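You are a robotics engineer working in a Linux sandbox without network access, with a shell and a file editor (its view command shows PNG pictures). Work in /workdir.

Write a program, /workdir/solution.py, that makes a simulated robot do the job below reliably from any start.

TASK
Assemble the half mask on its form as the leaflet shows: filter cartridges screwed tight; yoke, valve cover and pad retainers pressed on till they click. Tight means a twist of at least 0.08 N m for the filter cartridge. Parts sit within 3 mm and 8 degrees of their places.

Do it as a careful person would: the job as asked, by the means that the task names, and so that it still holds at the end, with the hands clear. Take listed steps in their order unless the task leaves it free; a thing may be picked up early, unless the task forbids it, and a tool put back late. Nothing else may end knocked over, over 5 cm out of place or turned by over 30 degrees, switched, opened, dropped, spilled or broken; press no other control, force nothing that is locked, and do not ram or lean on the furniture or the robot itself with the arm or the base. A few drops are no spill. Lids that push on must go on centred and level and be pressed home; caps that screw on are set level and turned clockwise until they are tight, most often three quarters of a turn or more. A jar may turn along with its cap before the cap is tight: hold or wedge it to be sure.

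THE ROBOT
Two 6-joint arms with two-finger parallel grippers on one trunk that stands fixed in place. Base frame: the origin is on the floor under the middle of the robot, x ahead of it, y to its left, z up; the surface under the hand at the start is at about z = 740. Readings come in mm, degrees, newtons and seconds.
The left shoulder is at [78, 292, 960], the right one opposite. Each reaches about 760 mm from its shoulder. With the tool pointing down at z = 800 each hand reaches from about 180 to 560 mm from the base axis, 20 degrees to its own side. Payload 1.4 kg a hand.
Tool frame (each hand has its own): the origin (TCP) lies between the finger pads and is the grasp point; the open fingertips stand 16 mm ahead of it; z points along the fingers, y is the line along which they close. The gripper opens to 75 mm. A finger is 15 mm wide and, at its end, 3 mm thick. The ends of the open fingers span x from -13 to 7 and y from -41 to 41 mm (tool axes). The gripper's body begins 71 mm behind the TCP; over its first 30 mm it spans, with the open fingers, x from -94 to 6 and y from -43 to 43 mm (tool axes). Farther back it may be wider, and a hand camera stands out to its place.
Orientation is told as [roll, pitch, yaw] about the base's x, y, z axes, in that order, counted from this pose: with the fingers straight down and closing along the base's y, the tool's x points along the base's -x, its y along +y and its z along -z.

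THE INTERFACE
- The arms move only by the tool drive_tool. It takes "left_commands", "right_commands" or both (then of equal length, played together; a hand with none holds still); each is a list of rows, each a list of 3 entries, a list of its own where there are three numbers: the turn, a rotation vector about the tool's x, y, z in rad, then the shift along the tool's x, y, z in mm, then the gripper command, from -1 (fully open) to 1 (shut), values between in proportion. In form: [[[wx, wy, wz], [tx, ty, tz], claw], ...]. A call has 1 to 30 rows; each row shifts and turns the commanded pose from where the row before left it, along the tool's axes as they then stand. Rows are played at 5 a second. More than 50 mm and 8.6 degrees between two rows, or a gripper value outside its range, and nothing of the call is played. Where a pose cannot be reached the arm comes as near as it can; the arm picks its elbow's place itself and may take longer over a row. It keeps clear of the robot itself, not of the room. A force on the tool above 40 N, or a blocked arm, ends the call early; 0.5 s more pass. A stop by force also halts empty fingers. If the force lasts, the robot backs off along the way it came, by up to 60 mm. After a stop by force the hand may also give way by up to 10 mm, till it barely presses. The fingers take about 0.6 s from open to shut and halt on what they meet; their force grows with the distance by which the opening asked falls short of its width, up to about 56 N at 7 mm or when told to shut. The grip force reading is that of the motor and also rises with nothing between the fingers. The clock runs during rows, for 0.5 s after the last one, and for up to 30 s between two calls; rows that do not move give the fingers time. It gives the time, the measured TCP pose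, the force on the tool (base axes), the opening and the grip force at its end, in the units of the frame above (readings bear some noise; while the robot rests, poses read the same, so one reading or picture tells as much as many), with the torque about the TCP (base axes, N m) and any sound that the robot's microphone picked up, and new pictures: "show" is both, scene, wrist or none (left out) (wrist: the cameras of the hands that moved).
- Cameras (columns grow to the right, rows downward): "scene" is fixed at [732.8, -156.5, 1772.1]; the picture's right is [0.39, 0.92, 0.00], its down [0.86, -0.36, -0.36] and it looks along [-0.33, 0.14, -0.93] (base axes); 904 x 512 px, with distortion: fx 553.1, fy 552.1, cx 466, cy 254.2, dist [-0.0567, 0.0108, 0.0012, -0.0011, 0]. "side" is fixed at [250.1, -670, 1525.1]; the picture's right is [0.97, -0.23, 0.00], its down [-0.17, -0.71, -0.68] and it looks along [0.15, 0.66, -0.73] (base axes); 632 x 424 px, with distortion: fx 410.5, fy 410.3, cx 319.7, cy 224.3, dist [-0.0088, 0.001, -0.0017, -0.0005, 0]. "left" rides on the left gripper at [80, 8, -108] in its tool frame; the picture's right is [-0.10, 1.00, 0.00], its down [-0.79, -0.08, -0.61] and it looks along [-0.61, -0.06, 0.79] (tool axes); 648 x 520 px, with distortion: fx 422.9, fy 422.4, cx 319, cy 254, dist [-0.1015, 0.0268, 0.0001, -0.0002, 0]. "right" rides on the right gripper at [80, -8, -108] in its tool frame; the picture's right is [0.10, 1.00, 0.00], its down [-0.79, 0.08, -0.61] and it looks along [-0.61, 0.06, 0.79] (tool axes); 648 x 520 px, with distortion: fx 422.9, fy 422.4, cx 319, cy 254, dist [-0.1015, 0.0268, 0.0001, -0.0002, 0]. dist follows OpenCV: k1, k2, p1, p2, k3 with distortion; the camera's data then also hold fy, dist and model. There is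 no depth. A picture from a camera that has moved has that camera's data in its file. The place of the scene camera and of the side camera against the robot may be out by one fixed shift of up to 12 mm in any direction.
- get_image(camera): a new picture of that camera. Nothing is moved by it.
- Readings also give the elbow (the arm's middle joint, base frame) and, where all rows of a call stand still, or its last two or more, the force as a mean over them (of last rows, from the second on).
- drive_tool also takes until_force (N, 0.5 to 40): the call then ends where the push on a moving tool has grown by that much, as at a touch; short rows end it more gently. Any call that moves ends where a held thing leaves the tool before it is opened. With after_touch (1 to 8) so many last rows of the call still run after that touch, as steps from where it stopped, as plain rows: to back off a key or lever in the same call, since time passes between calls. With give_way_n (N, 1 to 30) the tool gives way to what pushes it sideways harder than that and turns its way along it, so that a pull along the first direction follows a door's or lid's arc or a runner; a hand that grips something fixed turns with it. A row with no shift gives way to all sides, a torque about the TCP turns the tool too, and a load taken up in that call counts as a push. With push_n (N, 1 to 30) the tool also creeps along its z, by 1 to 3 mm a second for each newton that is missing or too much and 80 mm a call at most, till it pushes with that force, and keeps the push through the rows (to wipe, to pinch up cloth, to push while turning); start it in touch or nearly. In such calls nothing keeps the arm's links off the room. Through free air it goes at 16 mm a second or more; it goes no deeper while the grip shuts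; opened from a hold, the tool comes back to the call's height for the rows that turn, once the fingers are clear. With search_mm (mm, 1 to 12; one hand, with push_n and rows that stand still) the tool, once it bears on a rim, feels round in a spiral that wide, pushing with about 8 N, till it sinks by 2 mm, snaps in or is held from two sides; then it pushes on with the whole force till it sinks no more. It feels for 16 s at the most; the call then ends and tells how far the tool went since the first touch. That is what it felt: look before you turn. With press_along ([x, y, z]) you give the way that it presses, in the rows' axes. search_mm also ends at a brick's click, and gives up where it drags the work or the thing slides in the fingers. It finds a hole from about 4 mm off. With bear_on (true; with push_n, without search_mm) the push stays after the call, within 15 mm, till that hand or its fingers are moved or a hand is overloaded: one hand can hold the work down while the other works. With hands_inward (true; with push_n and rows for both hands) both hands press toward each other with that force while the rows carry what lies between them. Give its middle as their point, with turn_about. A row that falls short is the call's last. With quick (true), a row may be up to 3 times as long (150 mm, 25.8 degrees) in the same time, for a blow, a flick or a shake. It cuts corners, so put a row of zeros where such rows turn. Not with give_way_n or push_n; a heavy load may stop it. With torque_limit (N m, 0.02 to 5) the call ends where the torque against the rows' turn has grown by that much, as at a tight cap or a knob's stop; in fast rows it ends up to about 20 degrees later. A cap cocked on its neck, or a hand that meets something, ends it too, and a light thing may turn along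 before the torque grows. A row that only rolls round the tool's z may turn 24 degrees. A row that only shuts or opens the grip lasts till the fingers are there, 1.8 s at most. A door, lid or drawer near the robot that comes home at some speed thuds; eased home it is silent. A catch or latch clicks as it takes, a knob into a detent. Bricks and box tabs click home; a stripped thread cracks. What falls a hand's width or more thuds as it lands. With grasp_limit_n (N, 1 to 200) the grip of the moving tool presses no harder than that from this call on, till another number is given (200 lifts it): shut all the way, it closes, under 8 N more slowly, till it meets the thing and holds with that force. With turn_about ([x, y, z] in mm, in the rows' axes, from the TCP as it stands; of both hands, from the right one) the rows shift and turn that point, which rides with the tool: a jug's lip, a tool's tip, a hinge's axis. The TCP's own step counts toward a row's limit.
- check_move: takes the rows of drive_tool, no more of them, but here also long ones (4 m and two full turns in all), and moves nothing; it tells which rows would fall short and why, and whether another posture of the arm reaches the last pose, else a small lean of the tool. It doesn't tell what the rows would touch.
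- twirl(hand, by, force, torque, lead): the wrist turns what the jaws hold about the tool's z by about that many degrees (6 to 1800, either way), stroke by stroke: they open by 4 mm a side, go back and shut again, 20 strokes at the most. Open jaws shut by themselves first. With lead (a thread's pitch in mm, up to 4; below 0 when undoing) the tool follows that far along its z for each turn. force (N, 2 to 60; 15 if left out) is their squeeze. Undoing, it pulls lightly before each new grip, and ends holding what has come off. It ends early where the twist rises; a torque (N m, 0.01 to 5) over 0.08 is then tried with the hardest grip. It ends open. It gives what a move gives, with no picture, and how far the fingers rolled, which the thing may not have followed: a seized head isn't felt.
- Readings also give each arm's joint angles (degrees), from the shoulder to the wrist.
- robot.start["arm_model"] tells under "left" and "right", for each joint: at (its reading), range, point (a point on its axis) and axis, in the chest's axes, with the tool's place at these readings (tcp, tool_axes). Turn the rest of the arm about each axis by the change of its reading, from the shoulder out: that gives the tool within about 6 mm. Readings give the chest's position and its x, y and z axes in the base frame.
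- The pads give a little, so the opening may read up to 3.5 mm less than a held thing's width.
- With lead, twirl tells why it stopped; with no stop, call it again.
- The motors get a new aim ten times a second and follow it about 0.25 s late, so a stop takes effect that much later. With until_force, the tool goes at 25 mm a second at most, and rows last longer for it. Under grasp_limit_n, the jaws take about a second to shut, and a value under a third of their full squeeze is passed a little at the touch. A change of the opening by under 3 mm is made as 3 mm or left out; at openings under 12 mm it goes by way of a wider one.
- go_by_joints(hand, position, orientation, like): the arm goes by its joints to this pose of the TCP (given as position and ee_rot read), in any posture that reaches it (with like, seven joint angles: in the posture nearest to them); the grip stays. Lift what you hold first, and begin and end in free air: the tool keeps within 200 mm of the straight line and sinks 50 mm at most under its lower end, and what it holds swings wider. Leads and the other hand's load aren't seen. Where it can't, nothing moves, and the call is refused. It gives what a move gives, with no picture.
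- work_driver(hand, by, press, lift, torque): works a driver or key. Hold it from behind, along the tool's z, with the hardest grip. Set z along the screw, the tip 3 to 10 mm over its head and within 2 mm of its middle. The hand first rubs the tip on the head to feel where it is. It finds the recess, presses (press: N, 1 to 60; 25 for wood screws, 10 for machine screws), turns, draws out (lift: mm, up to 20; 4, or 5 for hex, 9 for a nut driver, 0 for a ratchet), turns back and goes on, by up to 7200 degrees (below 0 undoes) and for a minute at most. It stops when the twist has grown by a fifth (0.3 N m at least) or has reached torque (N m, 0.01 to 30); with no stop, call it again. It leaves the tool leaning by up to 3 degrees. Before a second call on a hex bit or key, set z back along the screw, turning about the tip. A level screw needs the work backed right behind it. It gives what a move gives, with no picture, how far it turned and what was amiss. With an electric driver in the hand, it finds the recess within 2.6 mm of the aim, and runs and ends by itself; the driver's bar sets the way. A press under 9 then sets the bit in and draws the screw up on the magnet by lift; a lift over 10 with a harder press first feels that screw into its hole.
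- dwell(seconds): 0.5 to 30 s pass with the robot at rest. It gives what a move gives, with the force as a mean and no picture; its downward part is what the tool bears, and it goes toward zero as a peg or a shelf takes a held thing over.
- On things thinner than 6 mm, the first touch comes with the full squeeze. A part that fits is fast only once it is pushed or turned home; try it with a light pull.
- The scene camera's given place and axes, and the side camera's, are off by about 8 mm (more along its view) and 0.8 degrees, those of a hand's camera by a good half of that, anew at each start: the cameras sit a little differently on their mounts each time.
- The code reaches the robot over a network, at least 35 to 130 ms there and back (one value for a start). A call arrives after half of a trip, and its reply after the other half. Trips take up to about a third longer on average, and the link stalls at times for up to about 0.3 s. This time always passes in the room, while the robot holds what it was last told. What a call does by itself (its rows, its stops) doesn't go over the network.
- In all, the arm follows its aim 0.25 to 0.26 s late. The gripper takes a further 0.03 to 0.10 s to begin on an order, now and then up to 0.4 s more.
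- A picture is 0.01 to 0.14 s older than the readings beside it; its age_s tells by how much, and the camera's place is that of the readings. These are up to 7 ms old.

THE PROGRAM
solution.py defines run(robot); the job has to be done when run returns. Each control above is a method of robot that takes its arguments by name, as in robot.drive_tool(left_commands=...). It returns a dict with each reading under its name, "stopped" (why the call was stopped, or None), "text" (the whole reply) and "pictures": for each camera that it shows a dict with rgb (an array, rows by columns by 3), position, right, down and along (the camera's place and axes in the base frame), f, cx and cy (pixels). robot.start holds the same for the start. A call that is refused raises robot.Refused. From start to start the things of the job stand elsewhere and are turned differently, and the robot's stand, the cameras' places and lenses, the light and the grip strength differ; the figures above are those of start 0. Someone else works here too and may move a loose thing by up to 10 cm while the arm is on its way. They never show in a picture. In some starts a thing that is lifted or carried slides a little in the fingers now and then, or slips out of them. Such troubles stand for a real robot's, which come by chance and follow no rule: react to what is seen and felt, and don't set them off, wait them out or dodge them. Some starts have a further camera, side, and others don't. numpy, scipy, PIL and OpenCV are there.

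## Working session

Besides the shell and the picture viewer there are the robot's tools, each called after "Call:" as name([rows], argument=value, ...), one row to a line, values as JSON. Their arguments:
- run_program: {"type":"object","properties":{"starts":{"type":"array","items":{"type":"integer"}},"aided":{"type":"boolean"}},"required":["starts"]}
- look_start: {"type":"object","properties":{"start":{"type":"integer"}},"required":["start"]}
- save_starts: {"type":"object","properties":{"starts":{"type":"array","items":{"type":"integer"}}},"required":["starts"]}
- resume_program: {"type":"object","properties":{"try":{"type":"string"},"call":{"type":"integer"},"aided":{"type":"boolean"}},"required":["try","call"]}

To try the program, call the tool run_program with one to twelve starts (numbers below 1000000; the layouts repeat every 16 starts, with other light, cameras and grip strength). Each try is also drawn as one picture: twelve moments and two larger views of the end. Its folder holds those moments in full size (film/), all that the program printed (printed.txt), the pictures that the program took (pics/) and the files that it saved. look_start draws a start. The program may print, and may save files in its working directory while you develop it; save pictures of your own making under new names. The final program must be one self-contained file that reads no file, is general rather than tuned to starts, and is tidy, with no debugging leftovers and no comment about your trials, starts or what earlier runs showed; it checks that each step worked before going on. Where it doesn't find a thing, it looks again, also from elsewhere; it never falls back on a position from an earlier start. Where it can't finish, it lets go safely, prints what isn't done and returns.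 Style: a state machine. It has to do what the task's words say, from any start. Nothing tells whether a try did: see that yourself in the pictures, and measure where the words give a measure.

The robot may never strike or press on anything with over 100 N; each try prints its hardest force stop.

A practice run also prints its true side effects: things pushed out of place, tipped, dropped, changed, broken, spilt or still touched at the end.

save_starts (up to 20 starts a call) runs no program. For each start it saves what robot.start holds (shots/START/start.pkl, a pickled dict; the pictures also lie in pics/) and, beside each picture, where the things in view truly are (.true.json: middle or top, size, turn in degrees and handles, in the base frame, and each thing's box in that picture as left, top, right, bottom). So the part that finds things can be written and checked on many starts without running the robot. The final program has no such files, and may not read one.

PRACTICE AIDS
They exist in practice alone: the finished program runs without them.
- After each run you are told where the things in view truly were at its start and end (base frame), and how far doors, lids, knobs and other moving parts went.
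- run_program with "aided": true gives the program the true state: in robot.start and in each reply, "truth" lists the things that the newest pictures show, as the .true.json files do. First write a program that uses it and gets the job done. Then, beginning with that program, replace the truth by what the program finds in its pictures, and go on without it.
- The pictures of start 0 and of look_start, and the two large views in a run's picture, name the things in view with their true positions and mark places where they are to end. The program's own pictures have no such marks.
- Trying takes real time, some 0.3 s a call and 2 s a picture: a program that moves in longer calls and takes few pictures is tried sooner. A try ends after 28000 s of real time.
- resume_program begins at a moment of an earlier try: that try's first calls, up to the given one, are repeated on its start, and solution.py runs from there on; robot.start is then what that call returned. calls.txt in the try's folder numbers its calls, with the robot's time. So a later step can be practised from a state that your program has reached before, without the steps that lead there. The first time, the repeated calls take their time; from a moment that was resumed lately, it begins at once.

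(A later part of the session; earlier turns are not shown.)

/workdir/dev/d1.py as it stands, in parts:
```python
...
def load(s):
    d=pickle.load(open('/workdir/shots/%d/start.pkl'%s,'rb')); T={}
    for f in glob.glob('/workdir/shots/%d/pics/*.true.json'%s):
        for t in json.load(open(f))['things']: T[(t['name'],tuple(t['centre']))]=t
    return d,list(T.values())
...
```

```bash
cd /workdir/dev; sed -n '/def pick/,$p' src_v1/s70_bench.py; cat x14.py x15.py; cat p1.py; cat vv.py; cat tr.py
```

```text
    def pick(self, arm, thing, index):
        kind, grip, width = thing.kind, thing.kind.grips[index], thing.kind.widths[index]
        arm.grip(self.opening(width), grasp_limit_n=kind.squeeze)
        over = kind.height - kind.level
        for rise in (over + 60, over + 40, over + 25):
            if slack(joints_for(arm.hand, raised(thing.place @ grip, rise)) - self.room.state[Map.OFFSETS[arm.hand]]) > 1:
                break
        self.travel(arm, raised(thing.place @ grip, rise))
        for height in (over + 9, 0):
            if not self.see(arm, arm.view(), thing):
                raise Trouble(f"the {kind.name} is not where it was")
            arm.settle(raised(thing.place @ grip, height + 1), within=1.5)
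        for _ in range(3):
            if not self.see(arm, arm.view(), thing) or apart(arm.seen_tool(), thing.place @ grip)[0] < 1.2:
                break
            arm.settle(thing.place @ grip, within=0.8)
        arm.in_hand = inv(arm.seen_tool()) @ thing.place
        arm.grip(0, grasp_limit_n=kind.squeeze)
        arm.in_hand[1, 3] = inv(grip)[1, 3]
        arm.load, arm.gripped, thing.state = thing, arm.in_hand, "held"
        arm.shapes = [kind.shape.squashed(arm.in_hand[1, :3], share) for share in np.arange(1, 0.999 - kind.softness, -0.025)]
        arm.move(raised(arm.seen_tool(), 25), speed=8)
        return self.see_load(arm, arm.view())
def run(robot):
    robot = Counting(robot)
    b = Bench(robot); restore(b, '/workdir/runs/033_start0/state_eight.pkl')
    face = of(b, FACEPIECE)[0]; cart = of(b, CARTRIDGE)[1]; a = b.arms['right']; tilt = 30
    def at(az, h=0): return pose(cart.place[:3, 3] + Z * h) @ CARTRIDGE.grip(0, 0, az, tilt)
    point = inv(CARTRIDGE.grip(0, 0, 0, tilt))[:3, :] @ (0, 0, 28, 1)
    a.grip(0, grasp_limit_n=12); a.work([(at(32), -Z * f) for f in (2, 4)], point)
    stop = a.work([(at(az), -Z * 4) for az in np.linspace(32, -34, 27)], point, torque_limit=0.2); log(stop)
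    a.grip(68); a.move(raised(a.seen_tool(), 40)); cart.loosen(2); v = a.view(); b.see(a, v, face, .45); b.see(a, v, cart); log(short())
    save(b, 'tight')
    seat = Seat(PAD, cart, (0, 0, 32), 4); a = carry(b, seat, of(b, PAD)[0]); log(short()); release(b, a, seat); log(short()); save(b, 'pad')
    seat = Seat(RETAINER, cart, (0, 0, 31), 5, 1.2, span=10); a = carry(b, seat, of(b, RETAINER)[0]); log(short()); release(b, a, seat); log(short()); save(b, 'ret')
    press(b, seat); log(short())
def run(robot):
    robot = Counting(robot)
    b = Bench(robot); restore(b, '/workdir/runs/023_start0/state_hover.pkl')
    face = of(b, FACEPIECE)[0]; a = b.arms['right']; part = a.load
    seat = Seat(CARTRIDGE, face, (*PORTS['right'], 58.6), 8.4, 5); seat.part = part
    yaw = yaw_of(inv(seat.place) @ a.seen_tool() @ a.in_hand); held = a.in_hand.copy()
    def at(h, aside=(0, 0), turn=0): return seat.place @ pose((*aside, h)) @ upright((0, 0, 0), yaw + turn) @ inv(a.in_hand)
    def sight():
        v = a.view(); b.see(a, v, face, .45); b.see_load(a, v); return inv(seat.place) @ a.seen_tool() @ a.in_hand
    a.grip(0, grasp_limit_n=10)
    for H, aside in eval(open('/workdir/dev/arg.txt').read()):
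        a.settle(at(H + 6, aside), a.in_hand[:3, 3], 2, 3); E = sight()
        for n in range(5):
            a.settle(at(H, aside), a.in_hand[:3, 3], .5, 1.2); E = sight()
            if np.hypot(*(E[:2, 3] - aside)) < .6: break
        log('BEFORE', n, E[:3, 3], '%.1f' % lean_of(E), short())
        a.grip(a.width + 5); a.load = None; part.stands(raised(seat.place, 5), 1.5, 2, 'mounted'); v = a.view(); f = b.see(a, v, face, .45); g = b.see(a, v, part); log('AFTER ', f and g and (inv(seat.local) @ inv(f.T) @ g.T)[:3, 3], a.heard, short())
        if not g: break
        a.grip(68); part.state = 'held'; a.in_hand = held; a.settle(at(5), within=1); a.grip(0, grasp_limit_n=10); a.load = part; a.gripped = held
        a.move(at(5, turn=20), speed=6, free=False); a.move(at(24, turn=20), speed=3); face.loosen(1); sight(); a.move(at(24)); sight(); log('UP    ', short())
import sys,time; exec(open('d1.py').read().split("if __name__")[0])
NAMES = {'mask facepiece': FACEPIECE, 'strap yoke': YOKE, 'outlet valve': OUTLET, 'inlet valve': INLET, 'valve cover': COVER, 'filter cartridge': CARTRIDGE, 'dust pad': PAD, 'pad retainer': RETAINER}
FORMS={0:(554,-22),1:(545,-112),2:(556,-124),3:(553,-122),4:(545,-22),5:(545,170),6:(548,-120),7:(540,-170),8:(545,-3),9:(543,-128),10:(553,-70),11:(545,-172),12:(545,-14),13:(555,-75),14:(554,85),15:(552,-23)}
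LEAF={0:(700,95,2),1:(705,-140,0),2:(703,-85,-1),3:(728,-98,11),4:(715,58,6),5:(720,174,5),6:(728,-208,-8),7:(700,-120,4),8:(734,-60,10),9:(733,-151,1),10:(730,-140,6),11:(740,-235,-1),12:(690,64,1),13:(750,-122,-3),14:(708,140,0),15:(710,-4,-1)}
class R: pass
for s in map(int,sys.argv[1:]) if sys.argv[1:] else range(16):
    d,T=load(s); r=R(); r.start=d; T=[t for t in T if t['name'] in NAMES]
    b=Bench(r,[FORM,LEAFLET]+[NAMES[t['name']] for t in T]); b.things[0].stands(upright((*FORMS[s],740)),1,state='fixed'); b.things[1].stands(upright((*LEAF[s][:2],740),LEAF[s][2]),1,state='fixed')
    for th,t in zip(b.things[2:],T): th.stands(upright((*t['centre'][:2],740),t['yaw']+90*(th.kind is FACEPIECE)),1)
    out=[]; t0=time.time()
    for seat in leaflet_seats(b.things[0]):
        th=b.all(seat.kind,'loose')[0]; txt=seat.kind.name[:4]+' '
        for k in range(3):
            c=plan_carry(b,th,seat); txt+='%s%.0f/t%d'%(c.arm.hand[0].upper() if c.arm else '!!',c.score,th.kind.tilts[c.grip])
            if c.spot is None: break
            th.stands(c.spot,1); txt+='>'
        th.stands(raised(seat.place,seat.rest),1,state='fixed'); seat.part=th
        if seat.span: a,Rr=plan_push(b,apply(th.place,Z*th.kind.height),seat.span,[th,seat.base.part],0 if th.kind is YOKE else None); txt+=' p%s%d'%(a.hand[0],np.arccos(-Rr[2,2])/DEG+.5)
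        if seat.screwed: a,tl,a0,a1=plan_strokes(b,th); txt+=' s%s%d:%d'%(a.hand[0],tl,a0-a1)
        out.append(txt)
    print(s,'%.0fs'%(time.time()-t0),' | '.join(out),flush=True)
import sys,cv2,numpy as np,glob
from mont import mont
# vv.py run n1 n2 ... [crop x0,y0,x1,y1] [cols]
run=glob.glob('/workdir/runs/%s*'%sys.argv[1])[0]; a=sys.argv[2:]; crop=None; cols=2; sc=None
for x in list(a):
    if ',' in x: crop=list(map(int,x.split(','))); a.remove(x)
    elif x.startswith('c'): cols=int(x[1:]); a.remove(x)
    elif x.startswith('s'): sc=float(x[1:]); a.remove(x)
ims=[cv2.imread(run+'/v%03d.jpg'%int(n))[:,:,::-1] for n in a]
if crop: ims=[i[crop[1]:crop[3],crop[0]:crop[2]] for i in ims]
cols=min(cols,len(ims))
mont(ims,cols,'/tmp/v.png',sc or min(1.0,1400/cols/ims[0].shape[1]),a)
import pickle,glob,sys
for f in sorted(glob.glob('/workdir/runs/%s*/v*.pkl'%sys.argv[1]))[int(sys.argv[2]) if len(sys.argv)>2 else 0:]:
    d=pickle.load(open(f,'rb')); c=[x for x in d['truth'] if 'face' in x['name']]
    if c: print(f[-7:-4],' | '.join('%s %s y%d t%d'%(x['name'].split()[0][:3],[int(v) for v in x['centre']],x['yaw'],x['tilt']) for x in d['truth'] if abs(x['centre'][1]-c[0]['centre'][1])<60 and x['centre'][2]>775 and x['name'][:5] not in('strap','valve','leafl')))
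```

```bash
cd /workdir/dev; cat x0.py x2.py x3.py | head -150; python - <<'E'
import json
for t in json.load(open('/workdir/shots/1/pics/000_scene.true.json')) if isinstance(json.load(open('/workdir/shots/1/pics/000_scene.true.json')),list) else json.load(open('/workdir/shots/1/pics/000_scene.true.json')).items(): print(str(t)[:300])
E
```

```text
FORMS = {0:(554,-22),1:(532,-112),2:(546,-124),3:(550,-127),4:(535,-17),5:(554,180),6:(554,-118),7:(549,-170),8:(539,1),9:(533,-123),10:(562,-86),11:(579,-159),12:(529,-10),13:(559,-76),14:(554,80),15:(552,-23)}
FACES = [(0, 589, 153), (1, 506, 289), (2, 633, 300), (3, 572, 56), (4, 514, 200), (5, 326, 177), (6, 584, 98), (7, 614, 17), (8, 717, 336), (9, 576, 127), (10, 548, 155), (11, 697, 179), (12, 552, 253), (13, 603, 138), (14, 381, 169), (15, 318, -46)]
NAMES = {'mask facepiece': FACEPIECE, 'strap yoke': YOKE, 'outlet valve': OUTLET, 'inlet valve': INLET, 'valve cover': COVER, 'filter cartridge': CARTRIDGE, 'dust pad': PAD, 'pad retainer': RETAINER}
def aided_bench(robot, cls=None):
    b = (cls or Bench)(robot)
    for t in robot.start['truth']:
        if t['name'] not in NAMES: continue
        k = NAMES[t['name']]
        if any(np.linalg.norm(o.place[:2, 3] - t['centre'][:2]) < 3 for o in b.things): continue
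        b.things.append(Thing(k, b.room, upright((*t['centre'][:2], 740), t['yaw'] + 90 * (k is FACEPIECE)), 6))
    f = [t for t in b.things if t.kind is FACEPIECE][0].place
    s = min(FACES, key=lambda a: np.hypot(a[1] - f[0, 3], a[2] - f[1, 3]))[0]
    b.things.append(Thing(FORM, b.room, upright((*FORMS[s], 740)), 15))
    b.clutter += [(700 + 12 * i + 100, 30, 0, 100, 400, 0, 740 + 21.6 * (i + 1)) for i in range(12)]
    return b
def of(b, kind): return [t for t in b.things if t.kind is kind]
def survey(b):
    form = of(b, FORM)[0]
    for h in ('right', 'left'):
        a = b.use(h); c = form.place[:3, 3]; out = unit((c - waist(h)) * (1, 1, 0)); az = np.arctan2(out[1], out[0]) / DEG
        for daz, tilt, back, z in ((0, 10, 110, 130), (-30, 0, 150, 150), (30, 20, 120, 115)):
            R = leaning(az + daz, tilt); T = pose(c - rot(Z * daz * DEG) @ out * back + Z * z, R)
            if slack(joints_for(h, T)) < 3: continue
            b.travel(a, T); v = a.view()
            for t in sorted(b.things, key=lambda t: -t.kind.radius):
                if v.shows(apply(inv(v.pose), t.place[:3, 3])[None])[0]: b.see(a, v, t)
        log(h, 'eye', a.eye[:3, 3], 'offsets', b.room.state[:13], np.sqrt(np.diag(b.room.cover))[:13])
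def look(b, a, base, goal, name):
    v = a.view(); b.see(a, v, base); b.see_load(a, v)
    E = inv(goal()) @ a.seen_tool() @ a.in_hand
    log('rel', E[:3,3], rotvec(E)/DEG, truth(name, a.tool[:3,3]), a.reading('force'), 'w %.1f' % a.width)
    return E
def reach(b, a, T):
    off = b.room.state[Map.OFFSETS[a.hand]]
    for lean in sorted(np.arange(-20, 21, 1.0), key=abs):
        P = T @ pose(turn=rot(X * lean * DEG)) @ inv(a.in_hand)
        if slack(joints_for(a.hand, P) - off) > 3: return P
    raise Trouble('reach')
def run(robot):
    robot = Counting(robot)
    b = aided_bench(robot); survey(b)
    face, form, yoke = of(b, FACEPIECE)[0], of(b, FORM)[0], of(b, YOKE)[0]
    p = plan_carry(b, face, face.place, raised(form.place, 10), form); log('plan', p.score, p.arm.hand, FACEPIECE.tilts[p.grip])
    a = b.use(p.arm.hand); b.pick(a, face, p.grip)
    goal = lambda: raised(form.place, 10)
    b.travel(a, raised(goal(), 60) @ inv(a.in_hand))
    for h in (40, 15, 3, -3):
        look(b, a, form, goal, 'face'); a.move(raised(goal(), h) @ inv(a.in_hand), speed=6)
    a.grip(48); a.load=None; face.stands(goal(), 2, 1, 'mounted')
    a.move(raised(a.seen_tool(), 30)); v = a.view(); b.see(a, v, form); b.see(a, v, face)
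    save(b, 'face')
    seat = lambda turn=0: face.place @ upright((*LUG, 55), 90 + turn)
    p = plan_carry(b, yoke, yoke.place, seat(), face, np.arange(-16, 17, 4)); log('plan', p.score, p.arm.hand, YOKE.tilts[p.grip], YOKE.costs[p.grip], p.turn)
    a = b.use(p.arm.hand); b.pick(a, yoke, p.grip); log(truth('yoke'))
    goal = lambda: seat(p.turn)
    b.travel(a, reach(b, a, raised(goal(), 30)))
    for h in (14, 10, 10, 10):
        look(b, a, face, goal, 'yoke'); a.move(reach(b, a, raised(goal(), h)), speed=5)
    save(b, 'over')
    for h in (5, 2, -2, -6, -12, -20):
        look(b, a, face, goal, 'yoke'); a.move(reach(b, a, raised(goal(), h)), speed=4)
    look(b, a, face, goal, 'yoke')
    save(b, 'end')
def run(robot):
    robot = Counting(robot)
    b = Bench(robot); restore(b, '/workdir/runs/013_start0/state_face.pkl')
    yoke = of(b, YOKE)[0]; a = b.use('left')
    YOKE.grips = list(YOKE.grips); YOKE.widths = list(YOKE.widths)
    for mode, th, tilt, x, w, level in (('roll', 20, 25, 0, 14.7, 5), ('skew', 20, 25, 0, 14.7, 5), ('roll', 20, 25, 41, 19.8, 4), ('roll', 14, 35, 24, 11.5, 6.5)):
        R = rot(X * th * DEG) @ leaning(180, tilt) if mode == 'roll' else leaning(180, tilt) @ rot(X * th * DEG)
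        tips = np.array([[7, s * w / 2, 16] for s in (-1, 1)]) @ R.T
        YOKE.grips.append(pose(np.array([x + 2, 0, level]) - R @ TIP + Z * (R @ TIP - tips)[:, 2].max(), R)); YOKE.widths.append(w)
        b.opening = lambda w: w + 12
        try: b.pick(a, yoke, len(YOKE.grips) - 1)
        except Trouble as e: log('trouble', e); continue
        E = a.seen_tool() @ a.in_hand
        log(mode, th, 'lean', lean_of(E), yaw_of(E), truth('yoke'))
        a.call('dwell', seconds=10); b.see_load(a, a.view()); log(truth('yoke'))
        a.move(raised(a.seen_tool(), -26), speed=6); a.grip(w + 12); yoke.stands(upright((*(a.seen_tool() @ a.in_hand)[:2, 3], b.room.table), yaw_of(E)), 3); a.load = None
        a.move(raised(a.seen_tool(), 40))
    a = b.use('right'); a.grip(0, grasp_limit_n=20); rec = []
    for at, az, tilt in (((400, -470, 0), -20, 15), ((580, -330, 0), 0, 35), ((560, -400, 0), 30, 40)):
        R = leaning(az, tilt); T = pose(np.array(at) + Z * b.room.table - R @ TIP, R)
        b.travel(a, raised(T, 20)); a.move(raised(T, -1), speed=5); A0 = a.aim
        for d in ((0, 0, -10), (0, 0, -20), (0, 0, -35), (0, 0, -50), (6, 0, -50), (-6, 0, -50), (0, 12, -50), (0, -12, -50), (0, 0, -65), (0, 0, -35), (0, 0, -15), (0, 0, 0)):
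            if a.play([between(a.aim, moved(A0, d), s) for s in eased(4)] + [moved(A0, d)] * 3): break
            rec.append((a.aim, a.read, a.reading('force'), a.reading('wrist_torque'))); log(d, a.read[:3, 3], a.reading('force'), a.reading('wrist_torque'), joints_for('right', a.aim) - joints_for('right', a.read))
        a.move(raised(T, 30))
    pickle.dump(rec, open('press.pkl', 'wb'))
('time_s', 0.0)
('things', [{'name': 'mask facepiece', 'centre': [506.0, 289.0, 773.0], 'size': [118.0, 133.0, 67.0], 'yaw': -43.0, 'tilt': 0, 'foot_top_z': [740.0, 807.0], 'box': [372, 107, 416, 164]}, {'name': 'inlet valve', 'centre': [543.0, 38.0, 748.0], 'size': [21.0, 21.0, 16.0], 'yaw': -155.0, 'tilt': 0, 'fo
```

```bash
cd /workdir/dev; grep -l -i yoke x*.py; for f in x5 x6 x7; do echo "## $f"; cat $f.py; done | cut -c1-260 | head -90; python - <<'E'
import json,collections,glob
for s in range(16):
    c=collections.Counter(t['name'] for t in json.load(open('/workdir/shots/%d/pics/000_scene.true.json'%s))['things'])
    print(s,sum(c.values()),end=' | ')
print(c)
E
```

```text
x0.py
x2.py
x3.py
x5.py
x7.py
x8.py
## x5
def look(b, a, base, goal):
    v = a.view(); b.see(a, v, base)
    if a.load: b.see_load(a, v)
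    return inv(goal()) @ a.seen_tool() @ a.in_hand
def reach(b, a, T):
    off = b.room.state[Map.OFFSETS[a.hand]]
    for lean in sorted(np.arange(-25, 26, 1.0), key=abs):
        P = T @ pose(turn=rot(X * lean * DEG))
        if min(slack(joints_for(a.hand, raised(P, h) @ inv(a.in_hand)) - off) - m for h, m in ((0, 8), (25, 3))) > 0: return lean
    raise Trouble('reach')
def run(robot):
    robot = Counting(robot)
    b = Bench(robot); restore(b, '/workdir/runs/013_start0/state_face.pkl')
    face, yoke = of(b, FACEPIECE)[0], of(b, YOKE)[0]
    seat = lambda turn=0: face.place @ upright((*LUG, 55), 90 + turn)
    p = plan_carry(b, yoke, yoke.place, seat(), face, np.arange(-20, 21, 4)); log('plan', p.score, p.arm.hand, YOKE.tilts[p.grip], YOKE.costs[p.grip], p.turn)
    a = b.use(p.arm.hand); b.pick(a, yoke, p.grip); log(truth('yoke'))
    goal = lambda: seat(p.turn)
    lean = reach(b, a, goal()); log('lean', lean)
    def at(h, off=np.zeros(3)): return raised(goal(), h) @ pose(off, rot(X * lean * DEG)) @ inv(a.in_hand)
    def rel(E): return np.r_[E[:3, 3], rotvec(E) / DEG]
    b.travel(a, at(25)); look(b, a, face, goal); save(b, 'over')
    rng = np.random.default_rng(2)
    for k in range(10):
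        off = np.r_[rng.uniform(-1, 1, 2), 0] * (k > 2)
        a.move(at(15, off)); look(b, a, face, goal); a.move(at(10.5, off), speed=4); E0 = look(b, a, face, goal)
        a.move(at(0, off), speed=3); E1 = look(b, a, face, goal)
        log('TRIAL', rel(E0), rel(E1), truth('yoke'))
        if k > 6 and E1[2, 3] < 5: break
    save(b, 'in')
    for f in (3, 6, 12, 20, 28):
        T = a.seen_tool(); a.work([(T, -Z * f)] * 4, a.in_hand[:3, 3]); E1 = look(b, a, face, goal)
        log('PRESS', f, rel(E1), truth('yoke'), a.reading('force'))
    a.work([(a.seen_tool(), -Z * f) for f in (20, 10, 4, 0, 0)], a.in_hand[:3, 3])
    a.grip(26); a.load = None; a.move(raised(a.seen_tool(), 15)); a.view(); log(truth('yoke'), truth('face'))
## x6
def run(robot):
    robot = Counting(robot)
    b = Bench(robot); restore(b, '/workdir/runs/017_start0/state_over.pkl'); a = b.arms['left']
    a.move(raised(a.seen_tool(), 15)); A = a.aim
    def radial():
        q = joints_for('left', a.read); T, ax, pt = chain('left', q); J = np.c_[np.cross(ax, T[:3, 3] - pt) / 1000, ax].T
        lead = joints_for('left', a.aim) - q; G = -(np.linalg.inv(J).T * STIFFNESS * DEG)[:3]; B = np.linalg.inv(J)[:, :3] / 1000 / DEG
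        d = np.linalg.solve(G @ B, np.array(a.reading('force')) - G @ lead)
        return d @ unit(pt[3] - pt[1])
    for name, rows in (('0', [A]), ('2x.3', [raised(A, .3), A]), ('2x1', [raised(A, 1), A]), ('2x3', [raised(A, 3), A]), ('2x10', [raised(A, 10), A]), ('2x30', [raised(A, 30), A]),
                       ('20x.3', [raised(A, .3 * min(k, 20 - k)) for k in range(1, 21)]), ('20x1', [raised(A, min(k, 20 - k)) for k in range(1, 21)]), ('rot2', [A @ pose(turn=rot(Z * .035)), A])):
        r = [radial()]
        for k in range(14): a.play(rows + [A]); r.append(radial())
        log(name, 'sd of change %.2f' % np.sqrt(np.mean(np.diff(r) ** 2)), np.array(r))
## x7
exec(open('/workdir/dev/x5.py').read().split('def run')[0])
def run(robot):
    robot = Counting(robot)
    b = Bench(robot); restore(b, '/workdir/runs/017_start0/state_over.pkl'); a = b.arms['left']; a.friction = b.arms['right'].friction = Arm(robot, a.readings, b.room, 'left').friction
    face, yoke = of(b, FACEPIECE)[0], of(b, YOKE)[0]
    goal = lambda: face.place @ upright((*LUG, 53), 90)
    lean = -16
    def at(h, off=np.array([-.3, -.4, 0])): return raised(goal(), h) @ pose(off, rot(X * lean * DEG)) @ inv(a.in_hand)
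    def rel(E): return np.r_[E[:3, 3], rotvec(E) / DEG]
    look(b, a, face, goal)
    for k in range(12):
        for n in range(5):
            a.creep(at(15), a.in_hand[:3, 3]); E0 = look(b, a, face, goal); log('  hover', rel(E0)[:3])
            if np.hypot(*(E0[:2, 3] - (-.3, -.4))) < .7: break
        a.creep(at(1), a.in_hand[:3, 3], relax=False); E1 = look(b, a, face, goal)
        log('TRIAL', rel(E0), rel(E1), truth('yoke'))
        if k > 6 and E1[2, 3] < 6.5: break
    a.grip(24); a.load = None; yoke.stands(goal(), 1, 2, 'mounted'); a.move(raised(a.seen_tool(), 25), speed=4); v = a.view(); b.see(a, v, face); b.see(a, v, yoke); log(truth('yoke'), inv(face.place) @ yoke.place)
    save(b, 'set')
    a = b.use('right'); a.grip(0, grasp_limit_n=20)
    for at_, az, tilt in (((400, -470, 0), -20, 8), ((560, -330, 0), 0, 22), ((560, -400, 0), -10, 40)):
        R = leaning(az, tilt); T = pose(np.array(at_) + Z * b.room.table - R @ TIP, R)
        b.travel(a, raised(T, 20))
        a.call('go_by_joints', hand='right', position=a.read[:3, 3].tolist(), orientation=a.reading('ee_rot')); a.aim = a.read
        a.move(raised(T, -3), speed=3); T = a.seen_tool(); f0 = 0
        for f in (6, 10, 14, 18, 22, 26, 30, 34):
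            stop = a.work([(T, -Z * g) for g in np.linspace(f0, f, 5)[1:]], TIP); f0 = f
            log('PRESS', f, a.read[:3, 3], a.reading('force'), joints_for('right', a.aim) - joints_for('right', a.read), '%.0f mm %.0f deg' % apart(a.aim, a.read))
            if stop: break
        else: a.work([(T, -Z * g) for g in np.linspace(f0, 0, 10)[1:]], TIP)
        a.move(raised(T, 30))
0 12 | 1 12 | 2 12 | 3 13 | 4 12 | 5 16 | 6 12 | 7 12 | 8 12 | 9 12 | 10 12 | 11 12 | 12 15 | 13 12 | 14 16 | 15 15 | Counter({'inlet valve': 2, 'dust pad': 2, 'filter cartridge': 2, 'pad retainer': 2, 'red wedge': 2, 'mask facepiece': 1, 'outlet valve': 1, 'valve cover': 1, 'strap yoke': 1, 'yellow wedge': 1})
```

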